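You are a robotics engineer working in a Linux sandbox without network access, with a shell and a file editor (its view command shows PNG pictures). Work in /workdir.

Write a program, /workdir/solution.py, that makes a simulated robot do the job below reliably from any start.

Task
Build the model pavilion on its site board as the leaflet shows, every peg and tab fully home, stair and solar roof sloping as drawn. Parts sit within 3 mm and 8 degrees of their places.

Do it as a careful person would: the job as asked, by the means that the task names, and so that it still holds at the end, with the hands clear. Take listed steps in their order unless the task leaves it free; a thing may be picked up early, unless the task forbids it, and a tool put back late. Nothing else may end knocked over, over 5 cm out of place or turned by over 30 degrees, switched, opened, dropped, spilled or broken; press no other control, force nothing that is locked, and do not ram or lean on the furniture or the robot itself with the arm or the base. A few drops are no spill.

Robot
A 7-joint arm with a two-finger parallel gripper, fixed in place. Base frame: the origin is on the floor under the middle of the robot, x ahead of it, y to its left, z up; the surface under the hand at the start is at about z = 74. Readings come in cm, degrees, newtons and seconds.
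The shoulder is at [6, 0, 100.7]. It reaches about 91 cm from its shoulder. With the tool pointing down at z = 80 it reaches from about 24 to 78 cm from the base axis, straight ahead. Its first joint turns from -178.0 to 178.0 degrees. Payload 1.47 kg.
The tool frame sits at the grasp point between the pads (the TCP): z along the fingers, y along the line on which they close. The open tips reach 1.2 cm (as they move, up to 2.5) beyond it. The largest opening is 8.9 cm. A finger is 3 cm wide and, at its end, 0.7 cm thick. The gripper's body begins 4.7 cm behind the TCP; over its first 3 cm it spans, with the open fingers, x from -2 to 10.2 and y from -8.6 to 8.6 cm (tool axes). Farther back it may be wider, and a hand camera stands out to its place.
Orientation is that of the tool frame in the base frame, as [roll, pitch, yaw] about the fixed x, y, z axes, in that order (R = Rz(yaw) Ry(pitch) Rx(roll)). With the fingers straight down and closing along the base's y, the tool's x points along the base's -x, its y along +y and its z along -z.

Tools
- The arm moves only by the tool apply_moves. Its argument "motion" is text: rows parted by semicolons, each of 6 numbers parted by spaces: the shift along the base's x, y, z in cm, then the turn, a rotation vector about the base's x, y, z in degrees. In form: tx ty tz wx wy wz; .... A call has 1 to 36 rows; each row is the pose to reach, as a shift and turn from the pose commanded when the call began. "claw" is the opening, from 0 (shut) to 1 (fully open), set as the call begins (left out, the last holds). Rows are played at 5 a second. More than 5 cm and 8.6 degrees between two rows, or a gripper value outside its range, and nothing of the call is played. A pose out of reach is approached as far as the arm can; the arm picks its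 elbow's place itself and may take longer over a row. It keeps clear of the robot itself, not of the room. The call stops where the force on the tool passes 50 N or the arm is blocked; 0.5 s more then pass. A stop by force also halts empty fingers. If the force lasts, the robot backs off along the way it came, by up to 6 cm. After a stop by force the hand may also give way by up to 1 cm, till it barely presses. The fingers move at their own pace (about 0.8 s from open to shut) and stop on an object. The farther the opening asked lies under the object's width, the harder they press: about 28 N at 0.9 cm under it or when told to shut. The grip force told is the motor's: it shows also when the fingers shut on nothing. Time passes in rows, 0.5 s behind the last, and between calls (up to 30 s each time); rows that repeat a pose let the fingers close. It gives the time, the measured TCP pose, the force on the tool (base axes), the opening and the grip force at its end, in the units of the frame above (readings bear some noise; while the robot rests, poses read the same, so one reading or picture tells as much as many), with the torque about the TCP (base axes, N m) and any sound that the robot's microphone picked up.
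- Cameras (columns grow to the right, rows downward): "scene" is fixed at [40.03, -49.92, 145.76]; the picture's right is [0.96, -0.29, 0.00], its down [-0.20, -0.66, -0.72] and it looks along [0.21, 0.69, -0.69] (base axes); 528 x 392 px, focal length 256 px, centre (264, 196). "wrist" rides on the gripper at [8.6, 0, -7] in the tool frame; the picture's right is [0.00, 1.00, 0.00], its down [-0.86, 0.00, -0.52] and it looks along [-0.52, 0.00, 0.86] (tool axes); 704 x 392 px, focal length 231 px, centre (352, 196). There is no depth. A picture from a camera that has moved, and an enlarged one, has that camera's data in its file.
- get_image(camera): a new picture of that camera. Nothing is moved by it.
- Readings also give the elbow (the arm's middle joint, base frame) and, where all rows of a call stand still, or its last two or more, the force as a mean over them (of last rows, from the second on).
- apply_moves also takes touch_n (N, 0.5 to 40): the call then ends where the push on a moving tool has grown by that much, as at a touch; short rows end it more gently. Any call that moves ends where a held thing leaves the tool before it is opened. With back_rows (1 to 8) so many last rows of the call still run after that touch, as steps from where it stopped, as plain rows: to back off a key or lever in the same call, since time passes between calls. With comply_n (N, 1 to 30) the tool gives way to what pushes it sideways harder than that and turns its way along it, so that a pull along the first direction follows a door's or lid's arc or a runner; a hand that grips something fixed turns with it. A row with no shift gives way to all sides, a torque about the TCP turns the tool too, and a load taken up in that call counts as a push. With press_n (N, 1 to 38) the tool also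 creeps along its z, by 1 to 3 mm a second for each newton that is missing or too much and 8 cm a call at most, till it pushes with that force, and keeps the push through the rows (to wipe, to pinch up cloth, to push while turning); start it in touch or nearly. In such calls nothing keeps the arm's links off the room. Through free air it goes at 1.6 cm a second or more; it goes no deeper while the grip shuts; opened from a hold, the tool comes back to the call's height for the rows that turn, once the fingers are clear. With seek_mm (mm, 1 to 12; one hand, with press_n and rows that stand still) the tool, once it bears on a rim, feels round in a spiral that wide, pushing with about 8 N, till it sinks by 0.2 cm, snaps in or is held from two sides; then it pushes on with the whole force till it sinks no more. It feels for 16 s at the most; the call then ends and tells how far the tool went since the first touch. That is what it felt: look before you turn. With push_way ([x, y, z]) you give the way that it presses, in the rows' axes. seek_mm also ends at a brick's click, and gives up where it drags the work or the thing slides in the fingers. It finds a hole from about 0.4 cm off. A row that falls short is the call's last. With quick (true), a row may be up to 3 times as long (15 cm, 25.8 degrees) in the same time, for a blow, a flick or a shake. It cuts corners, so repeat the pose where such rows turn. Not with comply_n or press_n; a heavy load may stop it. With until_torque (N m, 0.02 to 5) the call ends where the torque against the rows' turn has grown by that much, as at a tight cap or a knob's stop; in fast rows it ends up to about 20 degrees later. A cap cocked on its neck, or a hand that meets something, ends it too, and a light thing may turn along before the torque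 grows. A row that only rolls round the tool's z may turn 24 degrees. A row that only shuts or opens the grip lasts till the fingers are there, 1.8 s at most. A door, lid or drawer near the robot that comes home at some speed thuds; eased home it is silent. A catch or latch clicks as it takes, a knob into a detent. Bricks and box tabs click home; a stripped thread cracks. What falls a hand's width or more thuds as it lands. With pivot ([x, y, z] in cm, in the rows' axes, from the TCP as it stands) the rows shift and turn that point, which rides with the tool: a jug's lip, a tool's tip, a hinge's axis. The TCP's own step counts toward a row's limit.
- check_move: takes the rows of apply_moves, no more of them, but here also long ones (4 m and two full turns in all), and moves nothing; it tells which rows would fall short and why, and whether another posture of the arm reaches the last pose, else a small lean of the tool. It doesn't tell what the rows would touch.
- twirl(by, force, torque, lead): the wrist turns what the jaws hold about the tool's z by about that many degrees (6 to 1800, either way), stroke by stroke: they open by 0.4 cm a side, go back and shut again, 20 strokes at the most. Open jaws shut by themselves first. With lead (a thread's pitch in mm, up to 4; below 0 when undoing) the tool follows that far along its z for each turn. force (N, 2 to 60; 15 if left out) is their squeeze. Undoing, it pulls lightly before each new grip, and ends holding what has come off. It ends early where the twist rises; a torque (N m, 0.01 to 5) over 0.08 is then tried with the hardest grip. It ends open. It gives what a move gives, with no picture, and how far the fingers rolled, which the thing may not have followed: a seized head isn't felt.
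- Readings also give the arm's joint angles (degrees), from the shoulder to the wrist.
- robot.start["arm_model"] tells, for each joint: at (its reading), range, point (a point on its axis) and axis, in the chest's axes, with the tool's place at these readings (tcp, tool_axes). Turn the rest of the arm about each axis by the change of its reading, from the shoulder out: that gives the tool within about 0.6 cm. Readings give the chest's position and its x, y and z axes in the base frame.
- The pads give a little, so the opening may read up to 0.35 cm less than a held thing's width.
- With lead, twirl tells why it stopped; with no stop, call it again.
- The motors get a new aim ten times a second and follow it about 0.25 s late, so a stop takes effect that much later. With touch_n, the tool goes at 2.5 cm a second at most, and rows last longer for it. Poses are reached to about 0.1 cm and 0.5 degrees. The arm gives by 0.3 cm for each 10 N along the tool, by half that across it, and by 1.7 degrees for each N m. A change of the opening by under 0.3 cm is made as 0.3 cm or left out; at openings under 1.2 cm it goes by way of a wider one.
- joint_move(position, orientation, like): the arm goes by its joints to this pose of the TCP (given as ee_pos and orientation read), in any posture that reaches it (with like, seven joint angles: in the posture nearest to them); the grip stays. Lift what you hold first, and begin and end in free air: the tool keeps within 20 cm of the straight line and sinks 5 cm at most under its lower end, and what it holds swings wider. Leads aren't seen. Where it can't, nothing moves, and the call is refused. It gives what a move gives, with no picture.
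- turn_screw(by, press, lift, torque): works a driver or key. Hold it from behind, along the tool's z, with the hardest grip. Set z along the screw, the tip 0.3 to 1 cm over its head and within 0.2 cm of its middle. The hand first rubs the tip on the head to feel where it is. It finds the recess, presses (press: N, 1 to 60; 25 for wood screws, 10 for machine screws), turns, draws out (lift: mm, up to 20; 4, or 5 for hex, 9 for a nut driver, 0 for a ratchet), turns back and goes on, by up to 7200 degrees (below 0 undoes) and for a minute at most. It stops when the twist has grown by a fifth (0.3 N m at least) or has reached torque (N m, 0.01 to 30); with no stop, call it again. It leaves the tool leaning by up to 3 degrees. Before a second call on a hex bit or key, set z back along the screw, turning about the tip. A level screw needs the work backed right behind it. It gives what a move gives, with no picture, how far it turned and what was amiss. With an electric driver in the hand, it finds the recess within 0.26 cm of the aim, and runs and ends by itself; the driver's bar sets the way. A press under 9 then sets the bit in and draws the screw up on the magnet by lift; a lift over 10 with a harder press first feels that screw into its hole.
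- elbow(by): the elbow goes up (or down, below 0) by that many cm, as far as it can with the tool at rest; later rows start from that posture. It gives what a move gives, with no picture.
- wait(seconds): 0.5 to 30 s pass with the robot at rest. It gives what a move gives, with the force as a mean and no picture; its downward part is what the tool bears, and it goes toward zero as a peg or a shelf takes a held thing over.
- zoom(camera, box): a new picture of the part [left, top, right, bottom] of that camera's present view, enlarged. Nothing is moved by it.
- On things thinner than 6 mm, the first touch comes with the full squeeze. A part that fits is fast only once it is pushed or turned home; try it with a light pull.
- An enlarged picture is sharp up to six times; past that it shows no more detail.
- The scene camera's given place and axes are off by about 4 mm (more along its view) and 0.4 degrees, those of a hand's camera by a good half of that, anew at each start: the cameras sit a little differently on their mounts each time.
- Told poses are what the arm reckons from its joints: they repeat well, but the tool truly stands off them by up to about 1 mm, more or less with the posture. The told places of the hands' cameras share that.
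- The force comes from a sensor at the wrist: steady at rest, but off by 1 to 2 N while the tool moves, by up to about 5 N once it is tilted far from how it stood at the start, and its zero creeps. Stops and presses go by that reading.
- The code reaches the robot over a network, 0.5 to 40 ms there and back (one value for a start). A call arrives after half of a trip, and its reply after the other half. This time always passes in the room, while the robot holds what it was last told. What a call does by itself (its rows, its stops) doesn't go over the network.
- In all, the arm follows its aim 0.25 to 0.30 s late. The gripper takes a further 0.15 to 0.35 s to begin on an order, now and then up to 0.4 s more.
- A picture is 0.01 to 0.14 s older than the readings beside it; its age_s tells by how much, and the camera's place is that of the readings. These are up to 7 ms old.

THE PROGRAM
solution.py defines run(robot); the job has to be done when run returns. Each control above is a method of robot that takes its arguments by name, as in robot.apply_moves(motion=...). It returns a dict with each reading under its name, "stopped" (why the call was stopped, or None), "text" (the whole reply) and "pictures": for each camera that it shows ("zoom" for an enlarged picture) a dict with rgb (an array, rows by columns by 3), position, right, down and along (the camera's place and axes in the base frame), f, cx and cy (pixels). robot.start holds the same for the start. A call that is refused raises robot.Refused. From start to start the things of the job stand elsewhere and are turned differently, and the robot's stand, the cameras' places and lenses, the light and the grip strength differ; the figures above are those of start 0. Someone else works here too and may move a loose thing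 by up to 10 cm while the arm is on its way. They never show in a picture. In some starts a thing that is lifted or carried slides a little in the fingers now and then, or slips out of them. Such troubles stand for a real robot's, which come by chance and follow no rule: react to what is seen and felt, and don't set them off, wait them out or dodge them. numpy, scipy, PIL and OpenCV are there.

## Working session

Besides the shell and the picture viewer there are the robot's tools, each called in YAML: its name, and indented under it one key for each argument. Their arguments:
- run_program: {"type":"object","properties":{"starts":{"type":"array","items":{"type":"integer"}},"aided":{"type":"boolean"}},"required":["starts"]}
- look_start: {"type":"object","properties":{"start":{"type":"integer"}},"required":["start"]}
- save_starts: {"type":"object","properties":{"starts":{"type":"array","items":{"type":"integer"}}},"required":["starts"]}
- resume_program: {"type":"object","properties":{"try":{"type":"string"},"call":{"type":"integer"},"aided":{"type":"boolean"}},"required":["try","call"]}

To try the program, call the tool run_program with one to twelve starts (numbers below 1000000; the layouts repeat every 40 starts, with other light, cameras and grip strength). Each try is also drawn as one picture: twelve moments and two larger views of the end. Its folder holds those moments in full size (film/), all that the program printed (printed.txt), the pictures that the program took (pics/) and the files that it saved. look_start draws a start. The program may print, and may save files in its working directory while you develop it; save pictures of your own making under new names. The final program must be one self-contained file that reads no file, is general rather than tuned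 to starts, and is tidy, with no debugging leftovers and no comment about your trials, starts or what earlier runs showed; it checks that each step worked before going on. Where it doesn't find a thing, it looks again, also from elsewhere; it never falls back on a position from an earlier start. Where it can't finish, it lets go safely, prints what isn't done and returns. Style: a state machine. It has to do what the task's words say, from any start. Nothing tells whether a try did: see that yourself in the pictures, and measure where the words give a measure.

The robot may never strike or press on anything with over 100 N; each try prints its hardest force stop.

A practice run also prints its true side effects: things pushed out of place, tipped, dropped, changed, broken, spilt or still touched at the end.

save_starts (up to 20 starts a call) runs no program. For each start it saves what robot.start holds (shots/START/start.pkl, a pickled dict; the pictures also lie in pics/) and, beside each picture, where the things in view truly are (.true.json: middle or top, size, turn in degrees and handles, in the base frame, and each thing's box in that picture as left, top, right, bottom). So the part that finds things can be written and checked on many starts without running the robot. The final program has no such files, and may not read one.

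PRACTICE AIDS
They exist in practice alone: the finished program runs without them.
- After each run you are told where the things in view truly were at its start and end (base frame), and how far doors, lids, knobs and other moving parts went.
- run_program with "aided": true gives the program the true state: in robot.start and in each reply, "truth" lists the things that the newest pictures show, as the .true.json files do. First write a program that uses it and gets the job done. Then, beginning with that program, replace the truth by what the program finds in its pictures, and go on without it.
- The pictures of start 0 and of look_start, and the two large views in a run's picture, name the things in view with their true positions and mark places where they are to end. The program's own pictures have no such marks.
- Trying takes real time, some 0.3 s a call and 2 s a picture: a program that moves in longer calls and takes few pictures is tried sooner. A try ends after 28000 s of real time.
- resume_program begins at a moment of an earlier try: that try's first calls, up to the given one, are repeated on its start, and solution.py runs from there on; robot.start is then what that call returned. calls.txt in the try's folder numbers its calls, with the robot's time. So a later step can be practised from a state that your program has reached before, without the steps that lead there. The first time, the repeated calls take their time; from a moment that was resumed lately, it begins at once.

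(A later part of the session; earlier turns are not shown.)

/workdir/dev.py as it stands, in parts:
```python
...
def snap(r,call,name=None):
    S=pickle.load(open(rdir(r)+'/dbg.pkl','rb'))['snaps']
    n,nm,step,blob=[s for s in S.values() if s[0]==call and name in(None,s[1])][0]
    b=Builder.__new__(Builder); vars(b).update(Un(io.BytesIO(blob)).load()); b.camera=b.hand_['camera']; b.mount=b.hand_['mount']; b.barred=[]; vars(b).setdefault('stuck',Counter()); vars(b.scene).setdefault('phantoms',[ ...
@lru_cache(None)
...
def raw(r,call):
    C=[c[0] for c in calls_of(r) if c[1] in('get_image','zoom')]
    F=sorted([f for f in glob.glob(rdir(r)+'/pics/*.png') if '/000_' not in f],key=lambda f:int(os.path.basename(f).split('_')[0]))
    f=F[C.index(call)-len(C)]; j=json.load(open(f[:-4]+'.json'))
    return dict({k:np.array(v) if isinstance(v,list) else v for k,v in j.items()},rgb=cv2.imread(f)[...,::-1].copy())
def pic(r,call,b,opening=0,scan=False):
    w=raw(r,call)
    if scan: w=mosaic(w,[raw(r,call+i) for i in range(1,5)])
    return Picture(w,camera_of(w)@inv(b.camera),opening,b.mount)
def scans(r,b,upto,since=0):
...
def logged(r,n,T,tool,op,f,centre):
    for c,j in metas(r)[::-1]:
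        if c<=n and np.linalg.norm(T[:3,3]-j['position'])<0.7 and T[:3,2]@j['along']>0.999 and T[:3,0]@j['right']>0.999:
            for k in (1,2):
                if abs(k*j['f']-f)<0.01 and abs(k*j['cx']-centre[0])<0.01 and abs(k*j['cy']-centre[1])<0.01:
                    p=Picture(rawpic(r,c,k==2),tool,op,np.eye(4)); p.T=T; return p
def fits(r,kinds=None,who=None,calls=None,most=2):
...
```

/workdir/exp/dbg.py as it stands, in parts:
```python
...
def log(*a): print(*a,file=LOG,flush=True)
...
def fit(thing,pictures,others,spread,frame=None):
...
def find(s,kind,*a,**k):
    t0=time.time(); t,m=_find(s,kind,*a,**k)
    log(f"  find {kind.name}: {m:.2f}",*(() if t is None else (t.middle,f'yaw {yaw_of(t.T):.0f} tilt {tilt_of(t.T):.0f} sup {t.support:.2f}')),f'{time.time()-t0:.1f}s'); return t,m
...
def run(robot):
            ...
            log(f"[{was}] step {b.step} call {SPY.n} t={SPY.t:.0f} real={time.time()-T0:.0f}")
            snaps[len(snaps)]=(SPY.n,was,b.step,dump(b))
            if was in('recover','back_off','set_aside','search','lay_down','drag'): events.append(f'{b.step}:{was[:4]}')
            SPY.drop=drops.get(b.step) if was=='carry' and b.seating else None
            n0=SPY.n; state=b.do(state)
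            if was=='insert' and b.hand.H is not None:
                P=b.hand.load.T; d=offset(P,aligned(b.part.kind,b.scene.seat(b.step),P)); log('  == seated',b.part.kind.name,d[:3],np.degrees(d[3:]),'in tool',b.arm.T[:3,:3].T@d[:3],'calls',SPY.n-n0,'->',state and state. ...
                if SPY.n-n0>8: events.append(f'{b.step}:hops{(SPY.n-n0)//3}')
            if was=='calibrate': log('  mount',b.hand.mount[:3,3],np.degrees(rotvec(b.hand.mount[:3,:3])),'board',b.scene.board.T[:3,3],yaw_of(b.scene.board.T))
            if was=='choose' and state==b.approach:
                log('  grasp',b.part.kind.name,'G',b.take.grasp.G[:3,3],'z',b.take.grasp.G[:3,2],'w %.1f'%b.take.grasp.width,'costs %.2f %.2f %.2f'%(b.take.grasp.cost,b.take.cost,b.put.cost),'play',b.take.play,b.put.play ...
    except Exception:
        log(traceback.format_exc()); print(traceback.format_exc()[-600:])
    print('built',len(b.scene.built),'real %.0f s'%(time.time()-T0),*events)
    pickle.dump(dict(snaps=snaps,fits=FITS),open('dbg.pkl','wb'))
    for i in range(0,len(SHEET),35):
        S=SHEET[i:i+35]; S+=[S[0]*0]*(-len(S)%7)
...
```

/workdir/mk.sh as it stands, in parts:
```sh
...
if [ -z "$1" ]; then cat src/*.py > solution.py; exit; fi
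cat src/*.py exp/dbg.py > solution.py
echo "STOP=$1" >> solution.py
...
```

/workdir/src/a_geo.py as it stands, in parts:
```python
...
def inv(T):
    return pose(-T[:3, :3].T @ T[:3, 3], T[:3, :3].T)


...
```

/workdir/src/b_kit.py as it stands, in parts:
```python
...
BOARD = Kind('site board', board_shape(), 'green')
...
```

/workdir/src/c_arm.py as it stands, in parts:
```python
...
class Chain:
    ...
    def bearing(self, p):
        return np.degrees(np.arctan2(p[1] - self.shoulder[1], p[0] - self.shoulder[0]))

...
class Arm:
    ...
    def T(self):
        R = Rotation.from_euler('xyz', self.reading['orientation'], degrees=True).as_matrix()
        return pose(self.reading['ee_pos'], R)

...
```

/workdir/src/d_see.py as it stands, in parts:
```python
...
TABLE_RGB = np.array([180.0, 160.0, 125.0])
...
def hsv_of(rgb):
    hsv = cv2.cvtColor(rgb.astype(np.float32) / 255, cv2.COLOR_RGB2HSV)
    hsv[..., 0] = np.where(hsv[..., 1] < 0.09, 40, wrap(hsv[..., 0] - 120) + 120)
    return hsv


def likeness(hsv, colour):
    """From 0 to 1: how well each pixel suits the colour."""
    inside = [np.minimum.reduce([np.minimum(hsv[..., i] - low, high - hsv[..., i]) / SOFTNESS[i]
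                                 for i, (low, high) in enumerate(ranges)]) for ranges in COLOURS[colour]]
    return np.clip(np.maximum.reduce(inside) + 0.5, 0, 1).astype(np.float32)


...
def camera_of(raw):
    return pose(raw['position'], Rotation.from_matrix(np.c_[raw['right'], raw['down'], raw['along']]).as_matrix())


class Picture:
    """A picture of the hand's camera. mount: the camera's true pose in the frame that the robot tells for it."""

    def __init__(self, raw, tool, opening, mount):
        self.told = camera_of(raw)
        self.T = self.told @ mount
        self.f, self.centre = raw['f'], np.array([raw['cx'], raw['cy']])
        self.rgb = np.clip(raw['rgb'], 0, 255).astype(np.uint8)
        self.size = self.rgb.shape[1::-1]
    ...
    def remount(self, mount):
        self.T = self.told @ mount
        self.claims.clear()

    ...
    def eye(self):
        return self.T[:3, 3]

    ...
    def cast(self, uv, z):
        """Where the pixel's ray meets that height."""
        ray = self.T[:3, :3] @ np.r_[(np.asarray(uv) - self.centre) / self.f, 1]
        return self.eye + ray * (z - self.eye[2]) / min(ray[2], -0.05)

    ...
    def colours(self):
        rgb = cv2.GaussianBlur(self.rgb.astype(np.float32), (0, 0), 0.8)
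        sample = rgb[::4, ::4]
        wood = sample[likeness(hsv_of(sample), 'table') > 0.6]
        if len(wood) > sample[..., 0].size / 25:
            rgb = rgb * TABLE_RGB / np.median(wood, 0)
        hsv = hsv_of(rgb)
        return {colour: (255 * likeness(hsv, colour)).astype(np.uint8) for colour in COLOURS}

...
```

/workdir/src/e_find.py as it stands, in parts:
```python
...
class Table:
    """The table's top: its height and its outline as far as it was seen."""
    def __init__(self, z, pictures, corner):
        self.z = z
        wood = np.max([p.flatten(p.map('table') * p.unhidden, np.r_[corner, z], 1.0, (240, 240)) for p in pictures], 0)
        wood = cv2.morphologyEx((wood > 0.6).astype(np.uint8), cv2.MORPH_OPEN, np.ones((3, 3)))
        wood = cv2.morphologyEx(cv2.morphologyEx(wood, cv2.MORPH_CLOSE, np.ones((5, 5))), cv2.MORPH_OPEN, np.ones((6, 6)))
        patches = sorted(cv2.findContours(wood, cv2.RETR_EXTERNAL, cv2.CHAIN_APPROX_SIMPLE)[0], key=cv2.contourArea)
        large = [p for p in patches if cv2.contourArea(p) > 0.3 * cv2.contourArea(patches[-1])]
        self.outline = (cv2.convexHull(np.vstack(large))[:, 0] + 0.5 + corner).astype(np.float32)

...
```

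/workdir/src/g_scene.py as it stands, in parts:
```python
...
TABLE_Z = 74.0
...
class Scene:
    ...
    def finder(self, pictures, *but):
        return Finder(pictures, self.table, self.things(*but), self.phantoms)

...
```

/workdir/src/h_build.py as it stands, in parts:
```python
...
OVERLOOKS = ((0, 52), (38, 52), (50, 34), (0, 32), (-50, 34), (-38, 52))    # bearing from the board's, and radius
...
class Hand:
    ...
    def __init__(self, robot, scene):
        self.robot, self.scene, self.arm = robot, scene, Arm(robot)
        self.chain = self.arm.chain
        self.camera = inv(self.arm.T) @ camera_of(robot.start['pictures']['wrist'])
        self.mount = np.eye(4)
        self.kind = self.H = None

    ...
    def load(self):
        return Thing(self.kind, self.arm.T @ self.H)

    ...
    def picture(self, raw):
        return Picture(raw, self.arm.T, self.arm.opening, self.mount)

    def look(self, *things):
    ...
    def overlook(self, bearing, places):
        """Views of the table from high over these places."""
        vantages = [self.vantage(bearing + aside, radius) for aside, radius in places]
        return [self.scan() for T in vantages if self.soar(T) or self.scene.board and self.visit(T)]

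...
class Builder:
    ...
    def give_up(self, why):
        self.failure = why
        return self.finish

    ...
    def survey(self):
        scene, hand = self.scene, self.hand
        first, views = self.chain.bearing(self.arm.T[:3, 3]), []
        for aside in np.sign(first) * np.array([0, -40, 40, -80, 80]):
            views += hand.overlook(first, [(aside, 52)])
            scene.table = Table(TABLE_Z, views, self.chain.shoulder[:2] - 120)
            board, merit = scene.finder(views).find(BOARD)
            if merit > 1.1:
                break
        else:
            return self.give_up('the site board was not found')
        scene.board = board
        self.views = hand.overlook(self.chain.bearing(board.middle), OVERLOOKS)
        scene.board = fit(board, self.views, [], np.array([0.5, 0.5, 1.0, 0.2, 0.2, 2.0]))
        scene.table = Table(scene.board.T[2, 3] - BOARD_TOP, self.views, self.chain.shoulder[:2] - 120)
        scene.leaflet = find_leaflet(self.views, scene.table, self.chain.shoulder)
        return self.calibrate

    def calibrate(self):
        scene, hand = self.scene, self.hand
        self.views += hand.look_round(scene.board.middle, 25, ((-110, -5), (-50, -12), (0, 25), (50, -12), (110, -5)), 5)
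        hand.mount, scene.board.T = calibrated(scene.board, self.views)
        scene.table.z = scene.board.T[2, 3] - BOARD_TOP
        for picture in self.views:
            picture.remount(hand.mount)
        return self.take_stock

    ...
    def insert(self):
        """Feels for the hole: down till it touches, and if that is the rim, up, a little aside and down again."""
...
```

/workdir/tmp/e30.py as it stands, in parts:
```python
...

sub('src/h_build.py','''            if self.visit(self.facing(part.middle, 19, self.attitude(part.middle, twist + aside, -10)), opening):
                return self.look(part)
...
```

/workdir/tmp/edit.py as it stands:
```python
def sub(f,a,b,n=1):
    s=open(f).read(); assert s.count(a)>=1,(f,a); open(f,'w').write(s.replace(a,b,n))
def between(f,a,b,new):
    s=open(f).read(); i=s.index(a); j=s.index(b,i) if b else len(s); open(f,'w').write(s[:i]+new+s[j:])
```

View /workdir/runs/035_start53/pics/005_wrist.png

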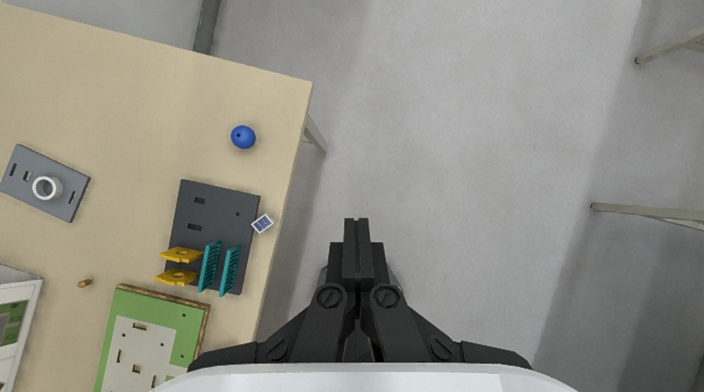

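```bash
cd /workdir; sed -n 175,340p src/d_see.py; cat > tmp/c1.py <<'E'
from dev import *
seen={}
for d in sorted(glob.glob('runs/*_start*')):
    s=int(d.split('start')[-1])
    F=sorted([f for f in glob.glob(d+'/pics/*_wrist.png') if '/000_' not in f])
    if F and (s not in seen or len(F)>3): seen[s]=F
for s,F in sorted(seen.items()):
    out=[]
    for f in F[:8]:
        rgb=cv2.GaussianBlur(cv2.imread(f)[...,::-1].astype(np.float32),(0,0),0.8)[::4,::4]; h=hsv_of(rgb)
        m=(h[...,0]>15)&(h[...,0]<62)&(h[...,1]>0.14)&(h[...,1]<0.6)&(h[...,2]>0.35)
        med=np.median(rgb[m],0); out.append((med,hsv_of(med[None,None])[0,0],(likeness(h,'table')>0.6).mean(),m.mean(),rgb[-3:,40:130].reshape(-1,3).mean(0)))
    o=out[min(2,len(out)-1)]; b=o[4]
    print(s,o[0].round(0),o[1].round(2),'share %.2f/%.2f'%o[2:4],'body',(b/b[1]).round(2),int(b[1]),'sat range',np.round([min(x[1][1] for x in out),max(x[1][1] for x in out)],2))
E
python3 tmp/c1.py 2>&1 | tail -45 || PYTHONPATH=$PYTHONPATH:. python3 tmp/c1.py
```

```text
                for number, colour in enumerate(thing.kind.shape.palette, 1):
                    area = grown(canvas == number, slack)
                    masks[0] |= area if colour in ('paper', 'hole') else area & grown(self.map(colour) > 0.3, 1)
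                    masks[1] |= area & grown(canvas != number, slack) if thing.kind in FLAT_KINDS else area
                if thing.kind in FLAT_KINDS:
                    lines = apply(thing.T, thing.kind.shape.outline(apply(inv(thing.T), self.eye))[:, 0])
                    dots = np.zeros(self.size, bool)
                    dots[tuple(self.project(lines[self.shows(lines)]).astype(int).T)] = True
                    masks[1] |= grown(dots.T, slack)
            self.claims[key] = np.packbits(masks, axis=2)
        return np.unpackbits(self.claims[key], axis=2, count=self.size[0]) > 0


def mosaic(whole, quarters):
    """One picture of twice the size from enlarged quarters, each brought to the whole picture's exposure."""
    h, w = whole['rgb'].shape[:2]
    parts = [whole['rgb'][y:y + h // 2, x:x + w // 2] for y in (0, h // 2) for x in (0, w // 2)]
    tiles = [cv2.resize(q['rgb'], (w, h)) * (part.mean((0, 1)) / q['rgb'].mean((0, 1))) for q, part in zip(quarters, parts)]
    rgb = np.vstack([np.hstack(tiles[:2]), np.hstack(tiles[2:])])
    return dict(whole, rgb=rgb, f=2 * whole['f'], cx=2 * whole['cx'], cy=2 * whole['cy'])


# ---------------------------------------------------------------- fitting edges
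class Trace:
    """The edges that a thing should show in a picture, and the picture's contrast across each of them."""

    def __init__(self, thing, picture, others, reach):
        samples = thing.kind.shape.outline(apply(inv(thing.T), picture.eye)) @ thing.T[:3, :3].T
        points = samples[:, 0] + thing.T[:3, 3]
        keep = picture.shows(points, 6)
        for solid in picture.fingers:
            keep &= ~solid.hides(points, picture.eye, 0.06)
        for other in others:
            keep[keep] = ~other.kind.shape.hides(apply(inv(other.T), points[keep]), apply(inv(other.T), picture.eye), -0.08)
        self.picture, self.points = picture, points[keep]
        self.outward = 0.7 * (samples[keep, 2] + samples[keep, 3])
        facing = np.einsum('ni,nki->nk', picture.eye - self.points, samples[keep, 2:])
        self.crease = (facing.min(1) > 0) & (facing[:, 0] != facing[:, 1])
        self.scale = picture.scale(thing.middle)
        self.uv = picture.project(self.points)
        edges = np.linalg.norm(samples[keep, 1], axis=1)
        along = picture.project(self.points + 0.01 * samples[keep, 1] / edges[:, None]) - self.uv
        length = np.linalg.norm(along, axis=1) + 1e-9
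        along /= length[:, None]
        self.weight = np.minimum(length / (0.01 * self.scale), 1)
        self.trust = self.weight * np.minimum(np.sqrt(8 * thing.kind.shape.spacing / edges), 1)   # a long edge errs as one
        self.across = along[:, ::-1] * [-1, 1]
        self.step = max(0.5, self.scale / 80)
        n = int(np.clip(reach * self.scale / self.step, 6, 120)) + 4
        self.shifts = np.arange(-n, n + 1) * self.step
        self.contrast = np.zeros((len(self.points), len(self.shifts)))
        if len(self.points):
            line = self.uv[:, None] + self.across[:, None] * self.shifts[:, None] - 0.5
            strips = [(line + along[:, None] * self.step * k).astype(np.float32) for k in (-3, 0, 3)]
            tones = sum(cv2.remap(picture.tones, s[..., 0], s[..., 1], cv2.INTER_LINEAR, None, cv2.BORDER_REPLICATE)
                        for s in strips) / 3
            self.contrast = 2 * np.linalg.norm(gaussian_filter1d(tones, 1.8, axis=1, order=1), axis=2)

    def slopes(self, frame):
        """Pixels by which each edge moves for small shifts and turns of the thing in that frame, and as it swells."""
        arms = self.points - frame[:3, 3]
        moves = [np.broadcast_to(a, arms.shape) for a in frame[:3, :3].T] + [np.cross(a, arms) for a in frame[:3, :3].T]
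        return np.stack([((self.picture.project(self.points + 1e-3 * m) - self.uv) * self.across).sum(1) / 1e-3
                         for m in moves + [self.outward]], 1)

    def peaks(self):
        """Where the contrast peaks, how clearly: from 0 to 1."""
        c = self.contrast
        return np.where((c >= np.roll(c, 1, 1)) & (c > np.roll(c, -1, 1)), np.clip((c - 1.2) / (c + 3), 0, 1), 0)

    def nearest(self, width):
        """For each edge: the shift in pixels to the clearest peak within about that many cm, and its clearness."""
        peaks = self.peaks()
        near = np.exp(-0.5 * (self.shifts / max(width * self.scale, 1.2)) ** 2)
        rows = np.arange(len(peaks))
        k = np.clip((peaks * near).argmax(1), 1, len(self.shifts) - 2)
        before, top, after = (self.contrast[rows, k + i] for i in (-1, 0, 1))
        fine = np.clip(0.5 * (before - after) / np.minimum(before - 2 * top + after, -1e-9), -1, 1)
        return self.shifts[k] + fine * self.step, peaks[rows, k]

    @property
    def tolerance(self):
        return max(0.7, 0.025 * self.scale)


def moved(T, frame, d):
    return frame @ nudged(np.eye(4), d) @ inv(frame) @ T


def hunt(traces, frame, spread, centre):
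    """The small move that lays most edges on peaks, by a random search that narrows down."""
    rng = np.random.default_rng(0)
    slopes = [t.slopes(frame)[:, :6] / t.step for t in traces]
    peaks = [t.peaks() * t.trust[:, None] for t in traces]
    mean, cover = np.zeros(6), np.diag(spread ** 2)
    for round_ in range(7):
        tries = np.vstack([mean, rng.multivariate_normal(mean, cover, 400)])
        score = np.zeros(len(tries))
        for trace, J, peak in zip(traces, slopes, peaks):
            scatter = np.sqrt(np.mean(np.einsum('ni,ij,nj->n', J, cover, J)))
            blur = max(0.3 * scatter, trace.tolerance / trace.step)
            ridge = gaussian_filter1d(maximum_filter1d(peak, int(1.5 * blur) * 2 + 1, axis=1), 0.6 * blur, axis=1)
            index = np.clip(np.rint(J @ tries.T).astype(int) + peak.shape[1] // 2, 0, peak.shape[1] - 1)
            score += np.take_along_axis(ridge, index, 1).sum(0)
        score = score / sum(t.trust.sum() for t in traces) - 0.004 * (((tries - centre) / spread) ** 2).sum(1)
        best = tries[np.argsort(-score)[:24]]
        mean, cover = best[:8].mean(0), 1.2 * np.cov(best.T) + np.diag(spread ** 2) * 0.05 / 2 ** round_
    return mean


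def fit(thing, pictures, others, spread, frame=None):
    """A copy of the thing with its pose fitted to the edges in the pictures.

    spread: how far off the pose may be, in cm along and degrees about the axes of the frame.
    """
    frame = pose(thing.middle) if frame is None else frame
    spread = np.r_[spread[:3], np.radians(spread[3:])]
    reach = 2.5 * max(spread[:3].max(), spread[3:].max() * thing.kind.shape.radius)
    others = [o for o in others if o is not thing]
    d = np.zeros(6)
    for width in (None, None, 0.08, 0.05, 0.04):
        now = Thing(thing.kind, moved(thing.T, frame, d))
        here = shifted(frame, frame[:3, :3] @ d[:3])
        traces = [Trace(now, p, others, 3 * width if width else reach) for p in pictures]
        traces = [t for t in traces if len(t.points) > 8]
        if not traces:
            return Thing(thing.kind, thing.T)
        if width is None:
            d += hunt(traces, here, spread, -d)
            continue
        J = np.vstack([t.slopes(here) / t.tolerance for t in traces])
        found = [t.nearest(width) for t in traces]
        error = np.concatenate([shift / t.tolerance for t, (shift, _) in zip(traces, found)])
        trust = np.concatenate([t.trust for t in traces])
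        clear = np.concatenate([np.minimum(2 * clearness, 1) for _, clearness in found])
        step, prior = np.zeros(7), np.r_[spread, SWELL] ** -2
        for _ in range(8):
            w = 0.5 * trust * clear / (1 + (error - J @ step) ** 2 / 2) ** 2
            step = np.linalg.solve(J.T @ (J * w[:, None]) + np.diag(prior), J.T @ (w * error) - np.r_[d, 0] * prior)
        d += step[:6]
    faint = thing.kind is COLUMN    # white and round, it shows a soft outline and hardly a crease
    weight, crease = (np.concatenate(values) for values in zip(*[(t.weight, t.crease) for t in traces]))
    shown = clear * (np.abs(error - J @ step) < (2.0 if faint else 1.5))
    support = np.average(shown, weights=weight * np.where(faint & crease, 0.3 + 0.7 * shown, 1))
    return Thing(thing.kind, moved(thing.T, frame, d), float(support), float(weight.sum()))


def evidence(thing, rival, pictures, others):
    """The length of the thing's edges that the rival lacks and the pictures show, less that of those they don't show.

    A crease may well not show, so it counts little against the thing.
    """
    total, spacing = 0.0, thing.kind.shape.spacing
    for picture in pictures:
        mine, theirs = (Trace(t, picture, others, 0.12) for t in (thing, rival))
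        if len(mine.points) and len(theirs.points):
            own = cdist(mine.uv, theirs.uv).min(1) > max(0.12, 0.7 * spacing) * mine.scale + 1
            shift, clearness = mine.nearest(0.04)
            found = np.minimum(2 * clearness, 1) * (np.abs(shift) < 2 * mine.tolerance)
            total += spacing * (own * mine.weight) @ (found - (1 - found) * np.where(mine.crease, 0.2, 1))
    return total
0 [150. 139. 113.] [40.97  0.25  0.59] share 0.36/0.77 body [1.06 1.   0.88] 136 sat range [0.23 0.3 ]
1 [155. 138. 111.] [37.13  0.29  0.61] share 0.39/0.81 body [1.1  1.   0.86] 131 sat range [0.26 0.32]
2 [154. 139. 111.] [39.4   0.28  0.6 ] share 0.29/0.49 body [1.05 1.   0.9 ] 109 sat range [0.25 0.29]
3 [153. 141. 110.] [44.1   0.28  0.6 ] share 0.31/0.43 body [1.02 1.   0.89] 30 sat range [0.26 0.28]
4 [161. 148. 115.] [42.9   0.29  0.63] share 0.29/0.49 body [1.03 1.   0.88] 129 sat range [0.27 0.29]
5 [176. 157. 126.] [36.94  0.28  0.69] share 0.34/0.74 body [1.08 1.   0.86] 33 sat range [0.23 0.31]
6 [160. 143. 111.] [38.24  0.31  0.63] share 0.42/0.80 body [1.05 1.   0.88] 156 sat range [0.22 0.32]
7 [171. 157. 121.] [42.88  0.29  0.67] share 0.50/0.70 body [1.01 1.   0.91] 174 sat range [0.28 0.3 ]
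8 [180. 164. 131.] [39.93  0.27  0.71] share 0.29/0.40 body [1.02 1.   0.94] 156 sat range [0.25 0.27]
9 [147. 129. 103.] [35.99  0.3   0.58] share 0.39/0.81 body [1.1  1.   0.86] 110 sat range [0.21 0.32]
10 [136. 121.  97.] [37.37  0.28  0.53] share 0.35/0.74 body [1.04 1.   0.9 ] 125 sat range [0.25 0.31]
11 [175. 158. 129.] [37.22  0.27  0.69] share 0.46/0.75 body [1.05 1.   0.91] 158 sat range [0.26 0.3 ]
12 [165. 156. 123.] [46.74  0.25  0.65] share 0.28/0.38 body [0.99 1.   0.91] 34 sat range [0.25 0.26]
13 [169. 155. 125.] [41.01  0.26  0.66] share 0.50/0.79 body [1.05 1.   0.91] 158 sat range [0.21 0.3 ]
14 [180. 163. 125.] [41.01  0.3   0.71] share 0.55/0.86 body [1.07 1.   0.86] 171 sat range [0.24 0.34]
15 [162. 150. 120.] [42.12  0.26  0.64] share 0.25/0.36 body [1.01 1.   0.94] 142 sat range [0.24 0.26]
16 [178. 158. 128.] [36.68  0.28  0.7 ] share 0.47/0.84 body [1.08 1.   0.92] 169 sat range [0.21 0.29]
17 [148. 133. 105.] [38.75  0.29  0.58] share 0.32/0.66 body [1.06 1.   0.88] 110 sat range [0.26 0.3 ]
18 [162. 147. 114.] [40.93  0.3   0.64] share 0.29/0.56 body [1.03 1.   0.91] 125 sat range [0.27 0.3 ]
19 [159. 147. 117.] [42.36  0.27  0.62] share 0.29/0.41 body [1.02 1.   0.9 ] 136 sat range [0.25 0.27]
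40 [164. 151. 120.] [41.77  0.27  0.64] share 0.43/0.55 body [1.03 1.   0.89] 51 sat range [0.25 0.28]
41 [180. 151. 118.] [32.34  0.34  0.7 ] share 0.78/0.87 body [1.11 1.   0.88] 143 sat range [0.27 0.35]
42 [160. 134. 104.] [32.36  0.35  0.63] share 0.68/0.82 body [1.19 1.   0.82] 105 sat range [0.3  0.39]
43 [158. 148. 117.] [44.56  0.26  0.62] share 0.28/0.36 body [1.01 1.   0.91] 139 sat range [0.25 0.26]
44 [156. 145. 113.] [43.35  0.27  0.61] share 0.28/0.41 body [1.01 1.   0.92] 142 sat range [0.26 0.28]
45 [166. 151. 121.] [39.48  0.27  0.65] share 0.27/0.43 body [1.05 1.   0.9 ] 44 sat range [0.26 0.29]
46 [159. 151. 121.] [46.72  0.24  0.62] share 0.24/0.36 body [0.99 1.   0.93] 140 sat range [0.24 0.24]
47 [176. 160. 126.] [40.46  0.28  0.69] share 0.34/0.51 body [1.05 1.   0.89] 127 sat range [0.26 0.29]
48 [172. 157. 124.] [41.45  0.28  0.68] share 0.30/0.47 body [1.03 1.   0.9 ] 148 sat range [0.26 0.28]
49 [148. 135. 109.] [39.37  0.26  0.58] share 0.36/0.82 body [1.06 1.   0.91] 138 sat range [0.2 0.3]
50 [157. 141. 114.] [37.77  0.28  0.62] share 0.35/0.76 body [1.04 1.   0.91] 144 sat range [0.27 0.31]
51 [169. 157. 126.] [42.36  0.25  0.66] share 0.26/0.38 body [1.03 1.   0.9 ] 118 sat range [0.24 0.26]
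52 [159. 148. 119.] [43.77  0.25  0.62] share 0.24/0.34 body [1.   1.   0.95] 148 sat range [0.23 0.25]
53 [177. 167. 141.] [43.36  0.21  0.7 ] share 0.01/0.26 body [0.98 1.   1.  ] 209 sat range [0.21 0.21]
54 [163. 146. 115.] [38.7   0.29  0.64] share 0.33/0.60 body [1.07 1.   0.87] 38 sat range [0.28 0.3 ]
55 [159. 148. 117.] [44.3   0.26  0.62] share 0.26/0.36 body [1.   1.   0.93] 141 sat range [0.24 0.26]
```

```bash
cd /workdir; cat > tmp/c2.py <<'E'
from dev import *
import matplotlib
E
cat > tmp/c2.py <<'E'
from dev import *
rows=[]
for r in ('032_start42','033_start41','034_start46','035_start52','034_start49','035_start53'):
    F=sorted([f for f in glob.glob('runs/'+r+'/pics/*_wrist.png')],key=lambda f:int(os.path.basename(f).split('_')[0]))
    ims=[]
    for f in F[:13]+F[13::12][:3]:
        rgb=cv2.GaussianBlur(cv2.imread(f)[...,::-1].astype(np.float32),(0,0),0.8)[::2,::2].reshape(-1,3)+1
        rgb=rgb[rgb.max(1)>80]
        a=np.log(rgb[:,0]/rgb[:,2]); b=np.log(rgb[:,1]/np.sqrt(rgb[:,0]*rgb[:,2]))
        H=np.histogram2d(b,a,(60,100),((-0.15,0.15),(-0.2,0.8)))[0]
        im=cv2.applyColorMap(np.clip(np.sqrt(H)*8,0,255).astype(np.uint8),cv2.COLORMAP_JET)
        im[:,20]=255; im[30,:]=128; im[:,45]=(0,255,255); im[:,-1]=0; im[-1]=0
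        ims.append(im)
    ims+=[ims[0]*0]*(16-len(ims))
    rows.append(np.vstack([np.hstack(ims[:8]),np.hstack(ims[8:]),np.zeros((6,800,3),np.uint8)]))
cv2.imwrite('tmp/a.png',cv2.resize(np.vstack(rows),None,fx=1.5,fy=1.5,interpolation=cv2.INTER_NEAREST))
E
python3 tmp/c2.py && echo ok
```

```text
ok
```

View /workdir/tmp/a.png

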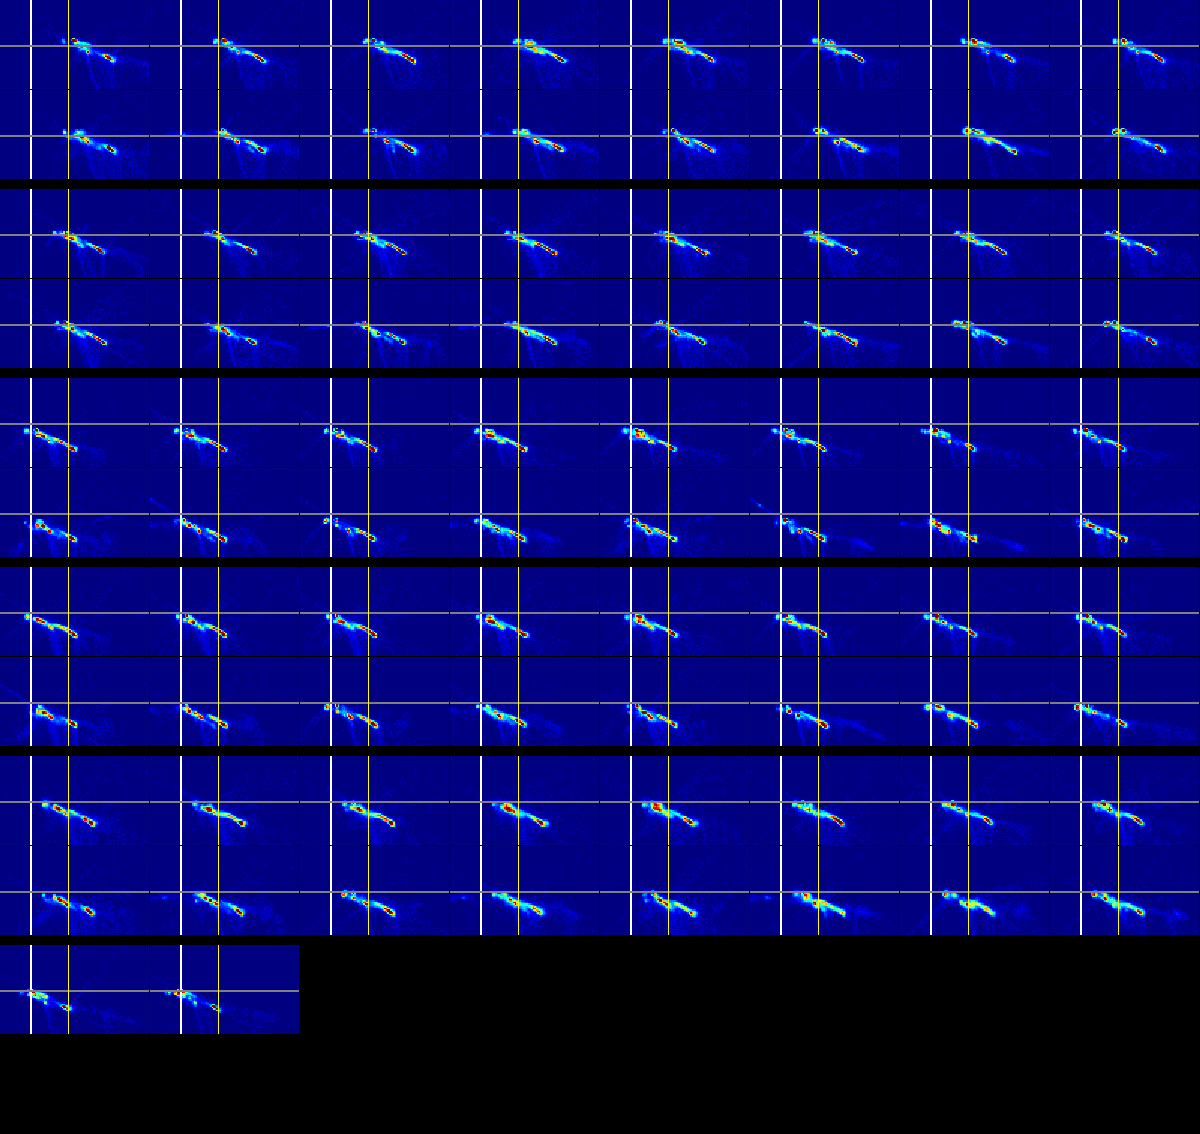

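```bash
cd /workdir; python3 - <<'E'
import sys; sys.path.insert(0,'tmp')
from edit import *
f='src/d_see.py'
between(f,'class Picture:','    @property\n    def eye','''def tint_of(pictures):
    """The gains that undo the cast of the light and the camera: of all large surfaces, the table's wood is the warmest."""
    rgb = np.vstack([cv2.blur(p.rgb, (5, 5))[::8, ::8].reshape(-1, 3) for p in pictures]) + 1.0
    warmth = np.where((rgb[:, 0] > 80) & (rgb[:, 0] > 0.97 * rgb[:, 1]), np.log(rgb[:, 0] / rgb[:, 2]), np.inf)
    large = [w for w in np.arange(0.1, 0.9, 0.01) if np.mean(np.abs(warmth - w) < 0.025) > 0.035]
    gains = TABLE_RGB / np.median(rgb[np.abs(warmth - large[-1] + 0.03) < 0.06], 0) if large else np.ones(3)
    return gains / gains.mean()


class Picture:
    """A picture of the hand's camera.

    mount: the camera's true pose in the frame that the robot tells for it; tint: the gains that undo its colour cast.
    """

    def __init__(self, raw, tool, opening, mount, tint):
        self.told = camera_of(raw)
        self.f, self.centre = raw['f'], np.array([raw['cx'], raw['cy']])
        self.rgb = np.clip(raw['rgb'], 0, 255).astype(np.uint8)
        self.size = self.rgb.shape[1::-1]
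        self.tool, self.opening = tool, opening
        self.adjust(mount, tint)

    def adjust(self, mount, tint):
        self.T, self.tint, self.claims = self.told @ mount, tint, {}
        vars(self).pop('colours', None)

''')
sub(f,"        rgb = cv2.GaussianBlur(self.rgb.astype(np.float32), (0, 0), 0.8)\n","        rgb = cv2.GaussianBlur(self.rgb.astype(np.float32), (0, 0), 0.8) * self.tint\n")
f='src/e_find.py'
sub(f,'''        patches = sorted(cv2.findContours(wood, cv2.RETR_EXTERNAL, cv2.CHAIN_APPROX_SIMPLE)[0], key=cv2.contourArea)
''','''        wood = wood if wood.any() else wood + 1     # with no wood in sight, the top may be anywhere
        patches = sorted(cv2.findContours(wood, cv2.RETR_EXTERNAL, cv2.CHAIN_APPROX_SIMPLE)[0], key=cv2.contourArea)
''')
f='src/h_build.py'
sub(f,"        self.mount = np.eye(4)\n","        self.mount, self.tint = np.eye(4), np.ones(3)\n")
sub(f,'''        return Picture(raw, self.arm.T, self.arm.opening, self.mount)
''','''        return Picture(raw, self.arm.T, self.arm.opening, self.mount, self.tint)

    def balance(self, views):
        """Takes the colour cast from these views of the table, and brings them in line with all later pictures."""
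        self.tint = tint_of(views)
        for picture in views:
            picture.adjust(self.mount, self.tint)
        return views
''')
between(f,"        first, views = self.chain.bearing","        scene.board = fit(board",'''        first, views = self.chain.bearing(self.arm.T[:3, 3]), []
        for aside in np.copysign(1, first) * np.array([0, -40, 40, -80, 80]):
            views += hand.overlook(first, [(aside, 52)])
            if views:
                scene.table = Table(TABLE_Z, hand.balance(views), self.chain.shoulder[:2] - 120)
                board, merit = scene.finder(views).find(BOARD)
                if merit > 1.1:
                    break
        else:
            return self.give_up('the site board was not found')
        scene.board = board
        self.views = hand.balance(hand.overlook(self.chain.bearing(board.middle), OVERLOOKS) or views)
''')
sub(f,'''        for picture in self.views:
            picture.remount(hand.mount)
''','''        hand.balance(self.views)
''')
f='dev.py'
sub(f,"return Picture(w,camera_of(w)@inv(b.camera),opening,b.mount)","return Picture(w,camera_of(w)@inv(b.camera),opening,b.mount,b.tint)")
sub(f,"b.mount=b.hand_['mount'];","b.mount=b.hand_['mount']; b.tint=b.hand_.get('tint',np.ones(3));")
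sub(f,"tool,op,np.eye(4)); p.T=T","tool,op,np.eye(4),np.ones(3)); p.T=T")
sub('exp/dbg.py',"log('  mount',","log('  tint',b.hand.tint,'mount',")
E
grep -n "remount" src/*; cat > tmp/c3.py <<'E'
from dev import *
seen={}
for d in sorted(glob.glob('runs/*_start*')):
    s=int(d.split('start')[-1])
    F=sorted([f for f in glob.glob(d+'/pics/*_wrist.png') if '/000_' not in f],key=lambda f:int(os.path.basename(f).split('_')[0]))
    if F and (s not in seen or len(F)>30): seen[s]=F
class P: pass
def mk(f):
    p=P(); p.rgb=cv2.resize(cv2.imread(f)[...,::-1],None,fx=2,fy=2); return p
for s,F in sorted(seen.items()):
    ps=[mk(f) for f in F[:12]]
    w=lambda t: round(float(np.log(t[2]/t[0])+np.log(180/125)),2)
    print(s,tint_of(ps).round(2),w(tint_of(ps)),[w(tint_of([p])) for p in ps])
E
python3 tmp/c3.py
```

```text
0 [0.99 0.99 1.01] 0.39 [0.4, 0.4, 0.4, 0.39, 0.39, 0.39, 0.38, 0.39, 0.38, 0.4, 0.38, 0.39]
1 [0.98 1.   1.02] 0.41 [0.42, 0.41, 0.43, 0.42, 0.42, 0.41, 0.41, 0.41, 0.41, 0.41, 0.41, 0.41]
2 [1.01 1.   0.99] 0.34 [0.34, 0.35, 0.35, 0.34, 0.34, 0.34, 0.34, 0.35, 0.34, 0.34, 0.33, 0.34]
3 [1.02 0.98 0.99] 0.34 [0.34, 0.35, 0.34, 0.34, 0.34, 0.33, 0.34, 0.34, 0.33, 0.32, 0.34, 0.33]
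4 [1.02 0.99 0.99] 0.34 [0.34, 0.34, 0.35, 0.34, 0.35, 0.34, 0.35, 0.35, 0.34, 0.34, 0.34, 0.35]
5 [0.99 0.99 1.01] 0.39 [0.39, 0.39, 0.39, 0.39, 0.39, 0.39, 0.38, 0.38, 0.38, 0.39, 0.38, 0.38]
6 [0.98 0.99 1.03] 0.42 [0.43, 0.43, 0.43, 0.43, 0.43, 0.42, 0.42, 0.42, 0.43, 0.42, 0.42, 0.43]
7 [1.01 0.98 1.01] 0.37 [0.35, 0.37, 0.37, 0.37, 0.36, 0.37, 0.35, 0.36, 0.36, 0.37, 0.35, 0.36]
8 [1.02 1.   0.98] 0.32 [0.31, 0.32, 0.33, 0.32, 0.32, 0.32, 0.31, 0.32, 0.32, 0.33, 0.32, 0.32]
9 [0.98 1.   1.03] 0.42 [0.42, 0.42, 0.42, 0.42, 0.43, 0.41, 0.4, 0.42, 0.41, 0.41, 0.41, 0.41]
10 [0.99 0.99 1.02] 0.4 [0.4, 0.41, 0.41, 0.4, 0.4, 0.39, 0.39, 0.4, 0.39, 0.4, 0.39, 0.4]
11 [0.99 1.   1.01] 0.38 [0.39, 0.38, 0.39, 0.39, 0.39, 0.39, 0.38, 0.38, 0.38, 0.38, 0.39, 0.37]
12 [1.04 0.98 0.98] 0.3 [0.3, 0.3, 0.31, 0.31, 0.31, 0.3, 0.29, 0.3, 0.3, 0.31, 0.29, 0.3]
13 [0.99 0.99 1.02] 0.39 [0.38, 0.39, 0.4, 0.39, 0.4, 0.4, 0.39, 0.39, 0.38, 0.39, 0.39, 0.37]
14 [0.96 0.98 1.05] 0.45 [0.45, 0.46, 0.45, 0.46, 0.45, 0.45, 0.45, 0.46, 0.45, 0.45, 0.44, 0.46]
15 [1.03 0.99 0.97] 0.31 [0.3, 0.3, 0.3, 0.3, 0.29, 0.3, 0.29, 0.31, 0.3, 0.31, 0.3, 0.3]
16 [0.98 1.01 1.01] 0.4 [0.41, 0.41, 0.41, 0.41, 0.41, 0.41, 0.4, 0.4, 0.4, 0.39, 0.4, 0.39]
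17 [1. 1. 1.] 0.37 [0.38, 0.38, 0.38, 0.38, 0.36, 0.37, 0.36, 0.37, 0.37, 0.37, 0.37, 0.37]
18 [1.01 0.99 1.  ] 0.35 [0.36, 0.35, 0.37, 0.36, 0.35, 0.35, 0.35, 0.36, 0.36, 0.34, 0.35, 0.35]
19 [1.03 0.99 0.98] 0.31 [0.32, 0.32, 0.32, 0.32, 0.32, 0.31, 0.31, 0.32, 0.32, 0.32, 0.3, 0.32]
40 [1.02 0.99 0.99] 0.33 [0.31, 0.33, 0.34, 0.34, 0.33, 0.33, 0.32, 0.31, 0.32, 0.33, 0.33, 0.31]
41 [0.94 1.   1.05] 0.48 [0.47, 0.48, 0.48, 0.49, 0.48, 0.47, 0.47, 0.48, 0.48, 0.48, 0.47, 0.47]
42 [0.91 1.01 1.08] 0.54 [0.53, 0.54, 0.54, 0.53, 0.53, 0.52, 0.53, 0.53, 0.54, 0.53, 0.52, 0.53]
43 [1.04 0.99 0.97] 0.3 [0.31, 0.3, 0.3, 0.31, 0.3, 0.3, 0.3, 0.3, 0.3, 0.29, 0.27, 0.3]
44 [1.03 0.99 0.98] 0.32 [0.33, 0.32, 0.33, 0.33, 0.31, 0.32, 0.31, 0.32, 0.33, 0.33, 0.32, 0.32]
45 [1.02 1.   0.98] 0.33 [0.34, 0.33, 0.34, 0.33, 0.34, 0.34, 0.33, 0.33, 0.33, 0.34, 0.32, 0.34]
46 [1.05 0.99 0.96] 0.28 [0.27, 0.28, 0.28, 0.27, 0.28, 0.27, 0.27, 0.28, 0.28, 0.28, 0.27, 0.28]
47 [1.01 0.99 0.99] 0.35 [0.34, 0.35, 0.35, 0.35, 0.35, 0.35, 0.34, 0.35, 0.35, 0.35, 0.34, 0.35]
48 [1.02 0.99 0.99] 0.34 [0.34, 0.34, 0.34, 0.34, 0.34, 0.33, 0.33, 0.34, 0.34, 0.34, 0.32, 0.34]
49 [0.99 1.   1.01] 0.39 [0.41, 0.4, 0.4, 0.4, 0.39, 0.38, 0.38, 0.39, 0.39, 0.39, 0.39, 0.41]
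50 [1.   0.99 1.01] 0.38 [0.38, 0.38, 0.39, 0.39, 0.39, 0.37, 0.37, 0.37, 0.37, 0.38, 0.37, 0.37]
51 [1.03 1.   0.97] 0.31 [0.29, 0.31, 0.31, 0.3, 0.31, 0.29, 0.29, 0.3, 0.3, 0.31, 0.29, 0.29]
52 [1.04 1.   0.96] 0.28 [0.29, 0.29, 0.29, 0.28, 0.29, 0.27, 0.27, 0.28, 0.28, 0.29, 0.27, 0.28]
53 [1.06 1.01 0.93] 0.23 [0.23]
54 [1. 1. 1.] 0.36 [0.35, 0.37, 0.37, 0.36, 0.36, 0.36, 0.35, 0.36, 0.36, 0.36, 0.35, 0.36]
55 [1.04 0.99 0.97] 0.3 [0.29, 0.31, 0.3, 0.3, 0.3, 0.3, 0.29, 0.31, 0.3, 0.31, 0.3, 0.3]
```

save_starts:
  starts: [80,81,82,83,84,85,86,87,88,89,90,91,92,93,94,95,96,97,98,99]

```text
shots/80: start.pkl, pics/000_scene.true.json, pics/000_wrist.true.json
shots/81: start.pkl, pics/000_scene.true.json, pics/000_wrist.true.json
shots/82: start.pkl, pics/000_scene.true.json, pics/000_wrist.true.json
shots/83: start.pkl, pics/000_scene.true.json, pics/000_wrist.true.json
shots/84: start.pkl, pics/000_scene.true.json, pics/000_wrist.true.json
shots/85: start.pkl, pics/000_scene.true.json, pics/000_wrist.true.json
shots/86: start.pkl, pics/000_scene.true.json, pics/000_wrist.true.json
shots/87: start.pkl, pics/000_scene.true.json, pics/000_wrist.true.json
shots/88: start.pkl, pics/000_scene.true.json, pics/000_wrist.true.json
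shots/89: start.pkl, pics/000_scene.true.json, pics/000_wrist.true.json
shots/90: start.pkl, pics/000_scene.true.json, pics/000_wrist.true.json
shots/91: start.pkl, pics/000_scene.true.json, pics/000_wrist.true.json
shots/92: start.pkl, pics/000_scene.true.json, pics/000_wrist.true.json
shots/93: start.pkl, pics/000_scene.true.json, pics/000_wrist.true.json
shots/94: start.pkl, pics/000_scene.true.json, pics/000_wrist.true.json
shots/95: start.pkl, pics/000_scene.true.json, pics/000_wrist.true.json
shots/96: start.pkl, pics/000_scene.true.json, pics/000_wrist.true.json
shots/97: start.pkl, pics/000_scene.true.json, pics/000_wrist.true.json
shots/98: start.pkl, pics/000_scene.true.json, pics/000_wrist.true.json
shots/99: start.pkl, pics/000_scene.true.json, pics/000_wrist.true.json
```

save_starts:
  starts: [120,121,122,123,124,125,126,127,128,129,130,131,132,133,134,135,136,137,138,139]

```text
shots/120: start.pkl, pics/000_scene.true.json, pics/000_wrist.true.json
shots/121: start.pkl, pics/000_scene.true.json, pics/000_wrist.true.json
shots/122: start.pkl, pics/000_scene.true.json, pics/000_wrist.true.json
shots/123: start.pkl, pics/000_scene.true.json, pics/000_wrist.true.json
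shots/124: start.pkl, pics/000_scene.true.json, pics/000_wrist.true.json
shots/125: start.pkl, pics/000_scene.true.json, pics/000_wrist.true.json
shots/126: start.pkl, pics/000_scene.true.json, pics/000_wrist.true.json
shots/127: start.pkl, pics/000_scene.true.json, pics/000_wrist.true.json
shots/128: start.pkl, pics/000_scene.true.json, pics/000_wrist.true.json
shots/129: start.pkl, pics/000_scene.true.json, pics/000_wrist.true.json
shots/130: start.pkl, pics/000_scene.true.json, pics/000_wrist.true.json
shots/131: start.pkl, pics/000_scene.true.json, pics/000_wrist.true.json
shots/132: start.pkl, pics/000_scene.true.json, pics/000_wrist.true.json
shots/133: start.pkl, pics/000_scene.true.json, pics/000_wrist.true.json
shots/134: start.pkl, pics/000_scene.true.json, pics/000_wrist.true.json
shots/135: start.pkl, pics/000_scene.true.json, pics/000_wrist.true.json
shots/136: start.pkl, pics/000_scene.true.json, pics/000_wrist.true.json
shots/137: start.pkl, pics/000_scene.true.json, pics/000_wrist.true.json
shots/138: start.pkl, pics/000_scene.true.json, pics/000_wrist.true.json
shots/139: start.pkl, pics/000_scene.true.json, pics/000_wrist.true.json
```

save_starts:
  starts: [160,161,162,163,164,165,166,167,168,169,170,171,172,173,174,175,176,177,178,179]

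```text
shots/160: start.pkl, pics/000_scene.true.json, pics/000_wrist.true.json
shots/161: start.pkl, pics/000_scene.true.json, pics/000_wrist.true.json
shots/162: start.pkl, pics/000_scene.true.json, pics/000_wrist.true.json
shots/163: start.pkl, pics/000_scene.true.json, pics/000_wrist.true.json
shots/164: start.pkl, pics/000_scene.true.json, pics/000_wrist.true.json
shots/165: start.pkl, pics/000_scene.true.json, pics/000_wrist.true.json
shots/166: start.pkl, pics/000_scene.true.json, pics/000_wrist.true.json
shots/167: start.pkl, pics/000_scene.true.json, pics/000_wrist.true.json
shots/168: start.pkl, pics/000_scene.true.json, pics/000_wrist.true.json
shots/169: start.pkl, pics/000_scene.true.json, pics/000_wrist.true.json
shots/170: start.pkl, pics/000_scene.true.json, pics/000_wrist.true.json
shots/171: start.pkl, pics/000_scene.true.json, pics/000_wrist.true.json
shots/172: start.pkl, pics/000_scene.true.json, pics/000_wrist.true.json
shots/173: start.pkl, pics/000_scene.true.json, pics/000_wrist.true.json
shots/174: start.pkl, pics/000_scene.true.json, pics/000_wrist.true.json
shots/175: start.pkl, pics/000_scene.true.json, pics/000_wrist.true.json
shots/176: start.pkl, pics/000_scene.true.json, pics/000_wrist.true.json
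shots/177: start.pkl, pics/000_scene.true.json, pics/000_wrist.true.json
shots/178: start.pkl, pics/000_scene.true.json, pics/000_wrist.true.json
shots/179: start.pkl, pics/000_scene.true.json, pics/000_wrist.true.json
```

save_starts:
  starts: [200,201,202,203,204,205,206,207,208,209,210,211,212,213,214,215,216,217,218,219]

```text
shots/200: start.pkl, pics/000_scene.true.json, pics/000_wrist.true.json
shots/201: start.pkl, pics/000_scene.true.json, pics/000_wrist.true.json
shots/202: start.pkl, pics/000_scene.true.json, pics/000_wrist.true.json
shots/203: start.pkl, pics/000_scene.true.json, pics/000_wrist.true.json
shots/204: start.pkl, pics/000_scene.true.json, pics/000_wrist.true.json
shots/205: start.pkl, pics/000_scene.true.json, pics/000_wrist.true.json
shots/206: start.pkl, pics/000_scene.true.json, pics/000_wrist.true.json
shots/207: start.pkl, pics/000_scene.true.json, pics/000_wrist.true.json
shots/208: start.pkl, pics/000_scene.true.json, pics/000_wrist.true.json
shots/209: start.pkl, pics/000_scene.true.json, pics/000_wrist.true.json
shots/210: start.pkl, pics/000_scene.true.json, pics/000_wrist.true.json
shots/211: start.pkl, pics/000_scene.true.json, pics/000_wrist.true.json
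shots/212: start.pkl, pics/000_scene.true.json, pics/000_wrist.true.json
shots/213: start.pkl, pics/000_scene.true.json, pics/000_wrist.true.json
shots/214: start.pkl, pics/000_scene.true.json, pics/000_wrist.true.json
shots/215: start.pkl, pics/000_scene.true.json, pics/000_wrist.true.json
shots/216: start.pkl, pics/000_scene.true.json, pics/000_wrist.true.json
shots/217: start.pkl, pics/000_scene.true.json, pics/000_wrist.true.json
shots/218: start.pkl, pics/000_scene.true.json, pics/000_wrist.true.json
shots/219: start.pkl, pics/000_scene.true.json, pics/000_wrist.true.json
```

```bash
cd /workdir; cat > tmp/c4.py <<'E'
from dev import *
class P: pass
rows=[]
F={int(d.split('/')[1]):d for d in glob.glob('shots/*/pics/000_wrist.png')}
for d in sorted(glob.glob('runs/03[2-9]*/pics/000_wrist.png')): F[int(d.split('/')[1].split('start')[1])]=d
for s,f in sorted(F.items()):
    rgb=cv2.imread(f)[...,::-1]; p=P(); p.rgb=cv2.resize(rgb,None,fx=2,fy=2); t=tint_of([p])
    g=rgb.astype(np.float32).mean(2)
    h=hsv_of(cv2.GaussianBlur(rgb.astype(np.float32),(0,0),0.8)*t); m=cv2.erode((likeness(h,'table')>0.6).astype(np.uint8),np.ones((7,7)))>0
    if m.mean()<0.02: print(s,'little wood',m.mean()); continue
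    noise=1.48*np.median(np.abs((g-cv2.GaussianBlur(g,(0,0),2))[m]))
    a,b=(np.hypot(*np.gradient(cv2.GaussianBlur(g,(0,0),k) if k else g))[230:360,200:500] for k in (0,2))
    top=b>np.percentile(b,97); sharp=np.percentile(a[top],85)/np.percentile(b[top],85)
    rows.append((s,np.log(t[2]/t[0])+np.log(180/125),np.log(t[1]/np.sqrt(t[0]*t[2])),np.median(g[m]),noise,sharp,m.mean(),json.load(open(f[:-4]+'.json'))['f']))
R=np.array(rows)
for i,n in enumerate(['warm','green','bright','noise','sharp','share','f'],1):
    o=R[np.argsort(R[:,i])]; print(n,'median %.2f'%np.median(R[:,i]),'| low',*[f'{int(r[0])}:{r[i]:.2f}' for r in o[:6]],'| high',*[f'{int(r[0])}:{r[i]:.2f}' for r in o[-6:]])
E
python3 tmp/c4.py
```

```text
warm median 0.35 | low 162:0.18 80:0.20 167:0.23 53:0.23 171:0.28 46:0.28 | high 97:0.44 14:0.45 206:0.46 41:0.46 172:0.50 42:0.53
green median -0.01 | low 171:-0.03 166:-0.03 132:-0.03 46:-0.03 160:-0.03 12:-0.02 | high 204:0.01 16:0.01 85:0.01 41:0.01 133:0.01 42:0.03
bright median 153.00 | low 9:123.67 171:131.00 87:135.00 3:135.00 161:136.00 175:136.67 | high 54:178.00 86:178.67 99:180.33 208:185.33 85:188.67 88:203.67
noise median 1.24 | low 84:0.70 219:0.71 94:0.72 123:0.74 136:0.76 86:0.79 | high 175:2.12 88:2.22 165:2.23 168:2.26 80:2.36 99:2.50
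sharp median 2.73 | low 84:1.96 217:1.97 122:1.98 138:1.98 125:1.99 85:1.99 | high 124:3.85 173:3.87 3:3.90 129:3.98 17:3.99 91:4.03
share median 0.26 | low 133:0.13 179:0.14 135:0.14 53:0.14 40:0.15 55:0.15 | high 3:0.37 177:0.37 1:0.37 92:0.38 43:0.38 136:0.44
f median 230.70 | low 0:230.70 1:230.70 2:230.70 3:230.70 4:230.70 5:230.70 | high 214:230.70 215:230.70 216:230.70 217:230.70 218:230.70 219:230.70
```

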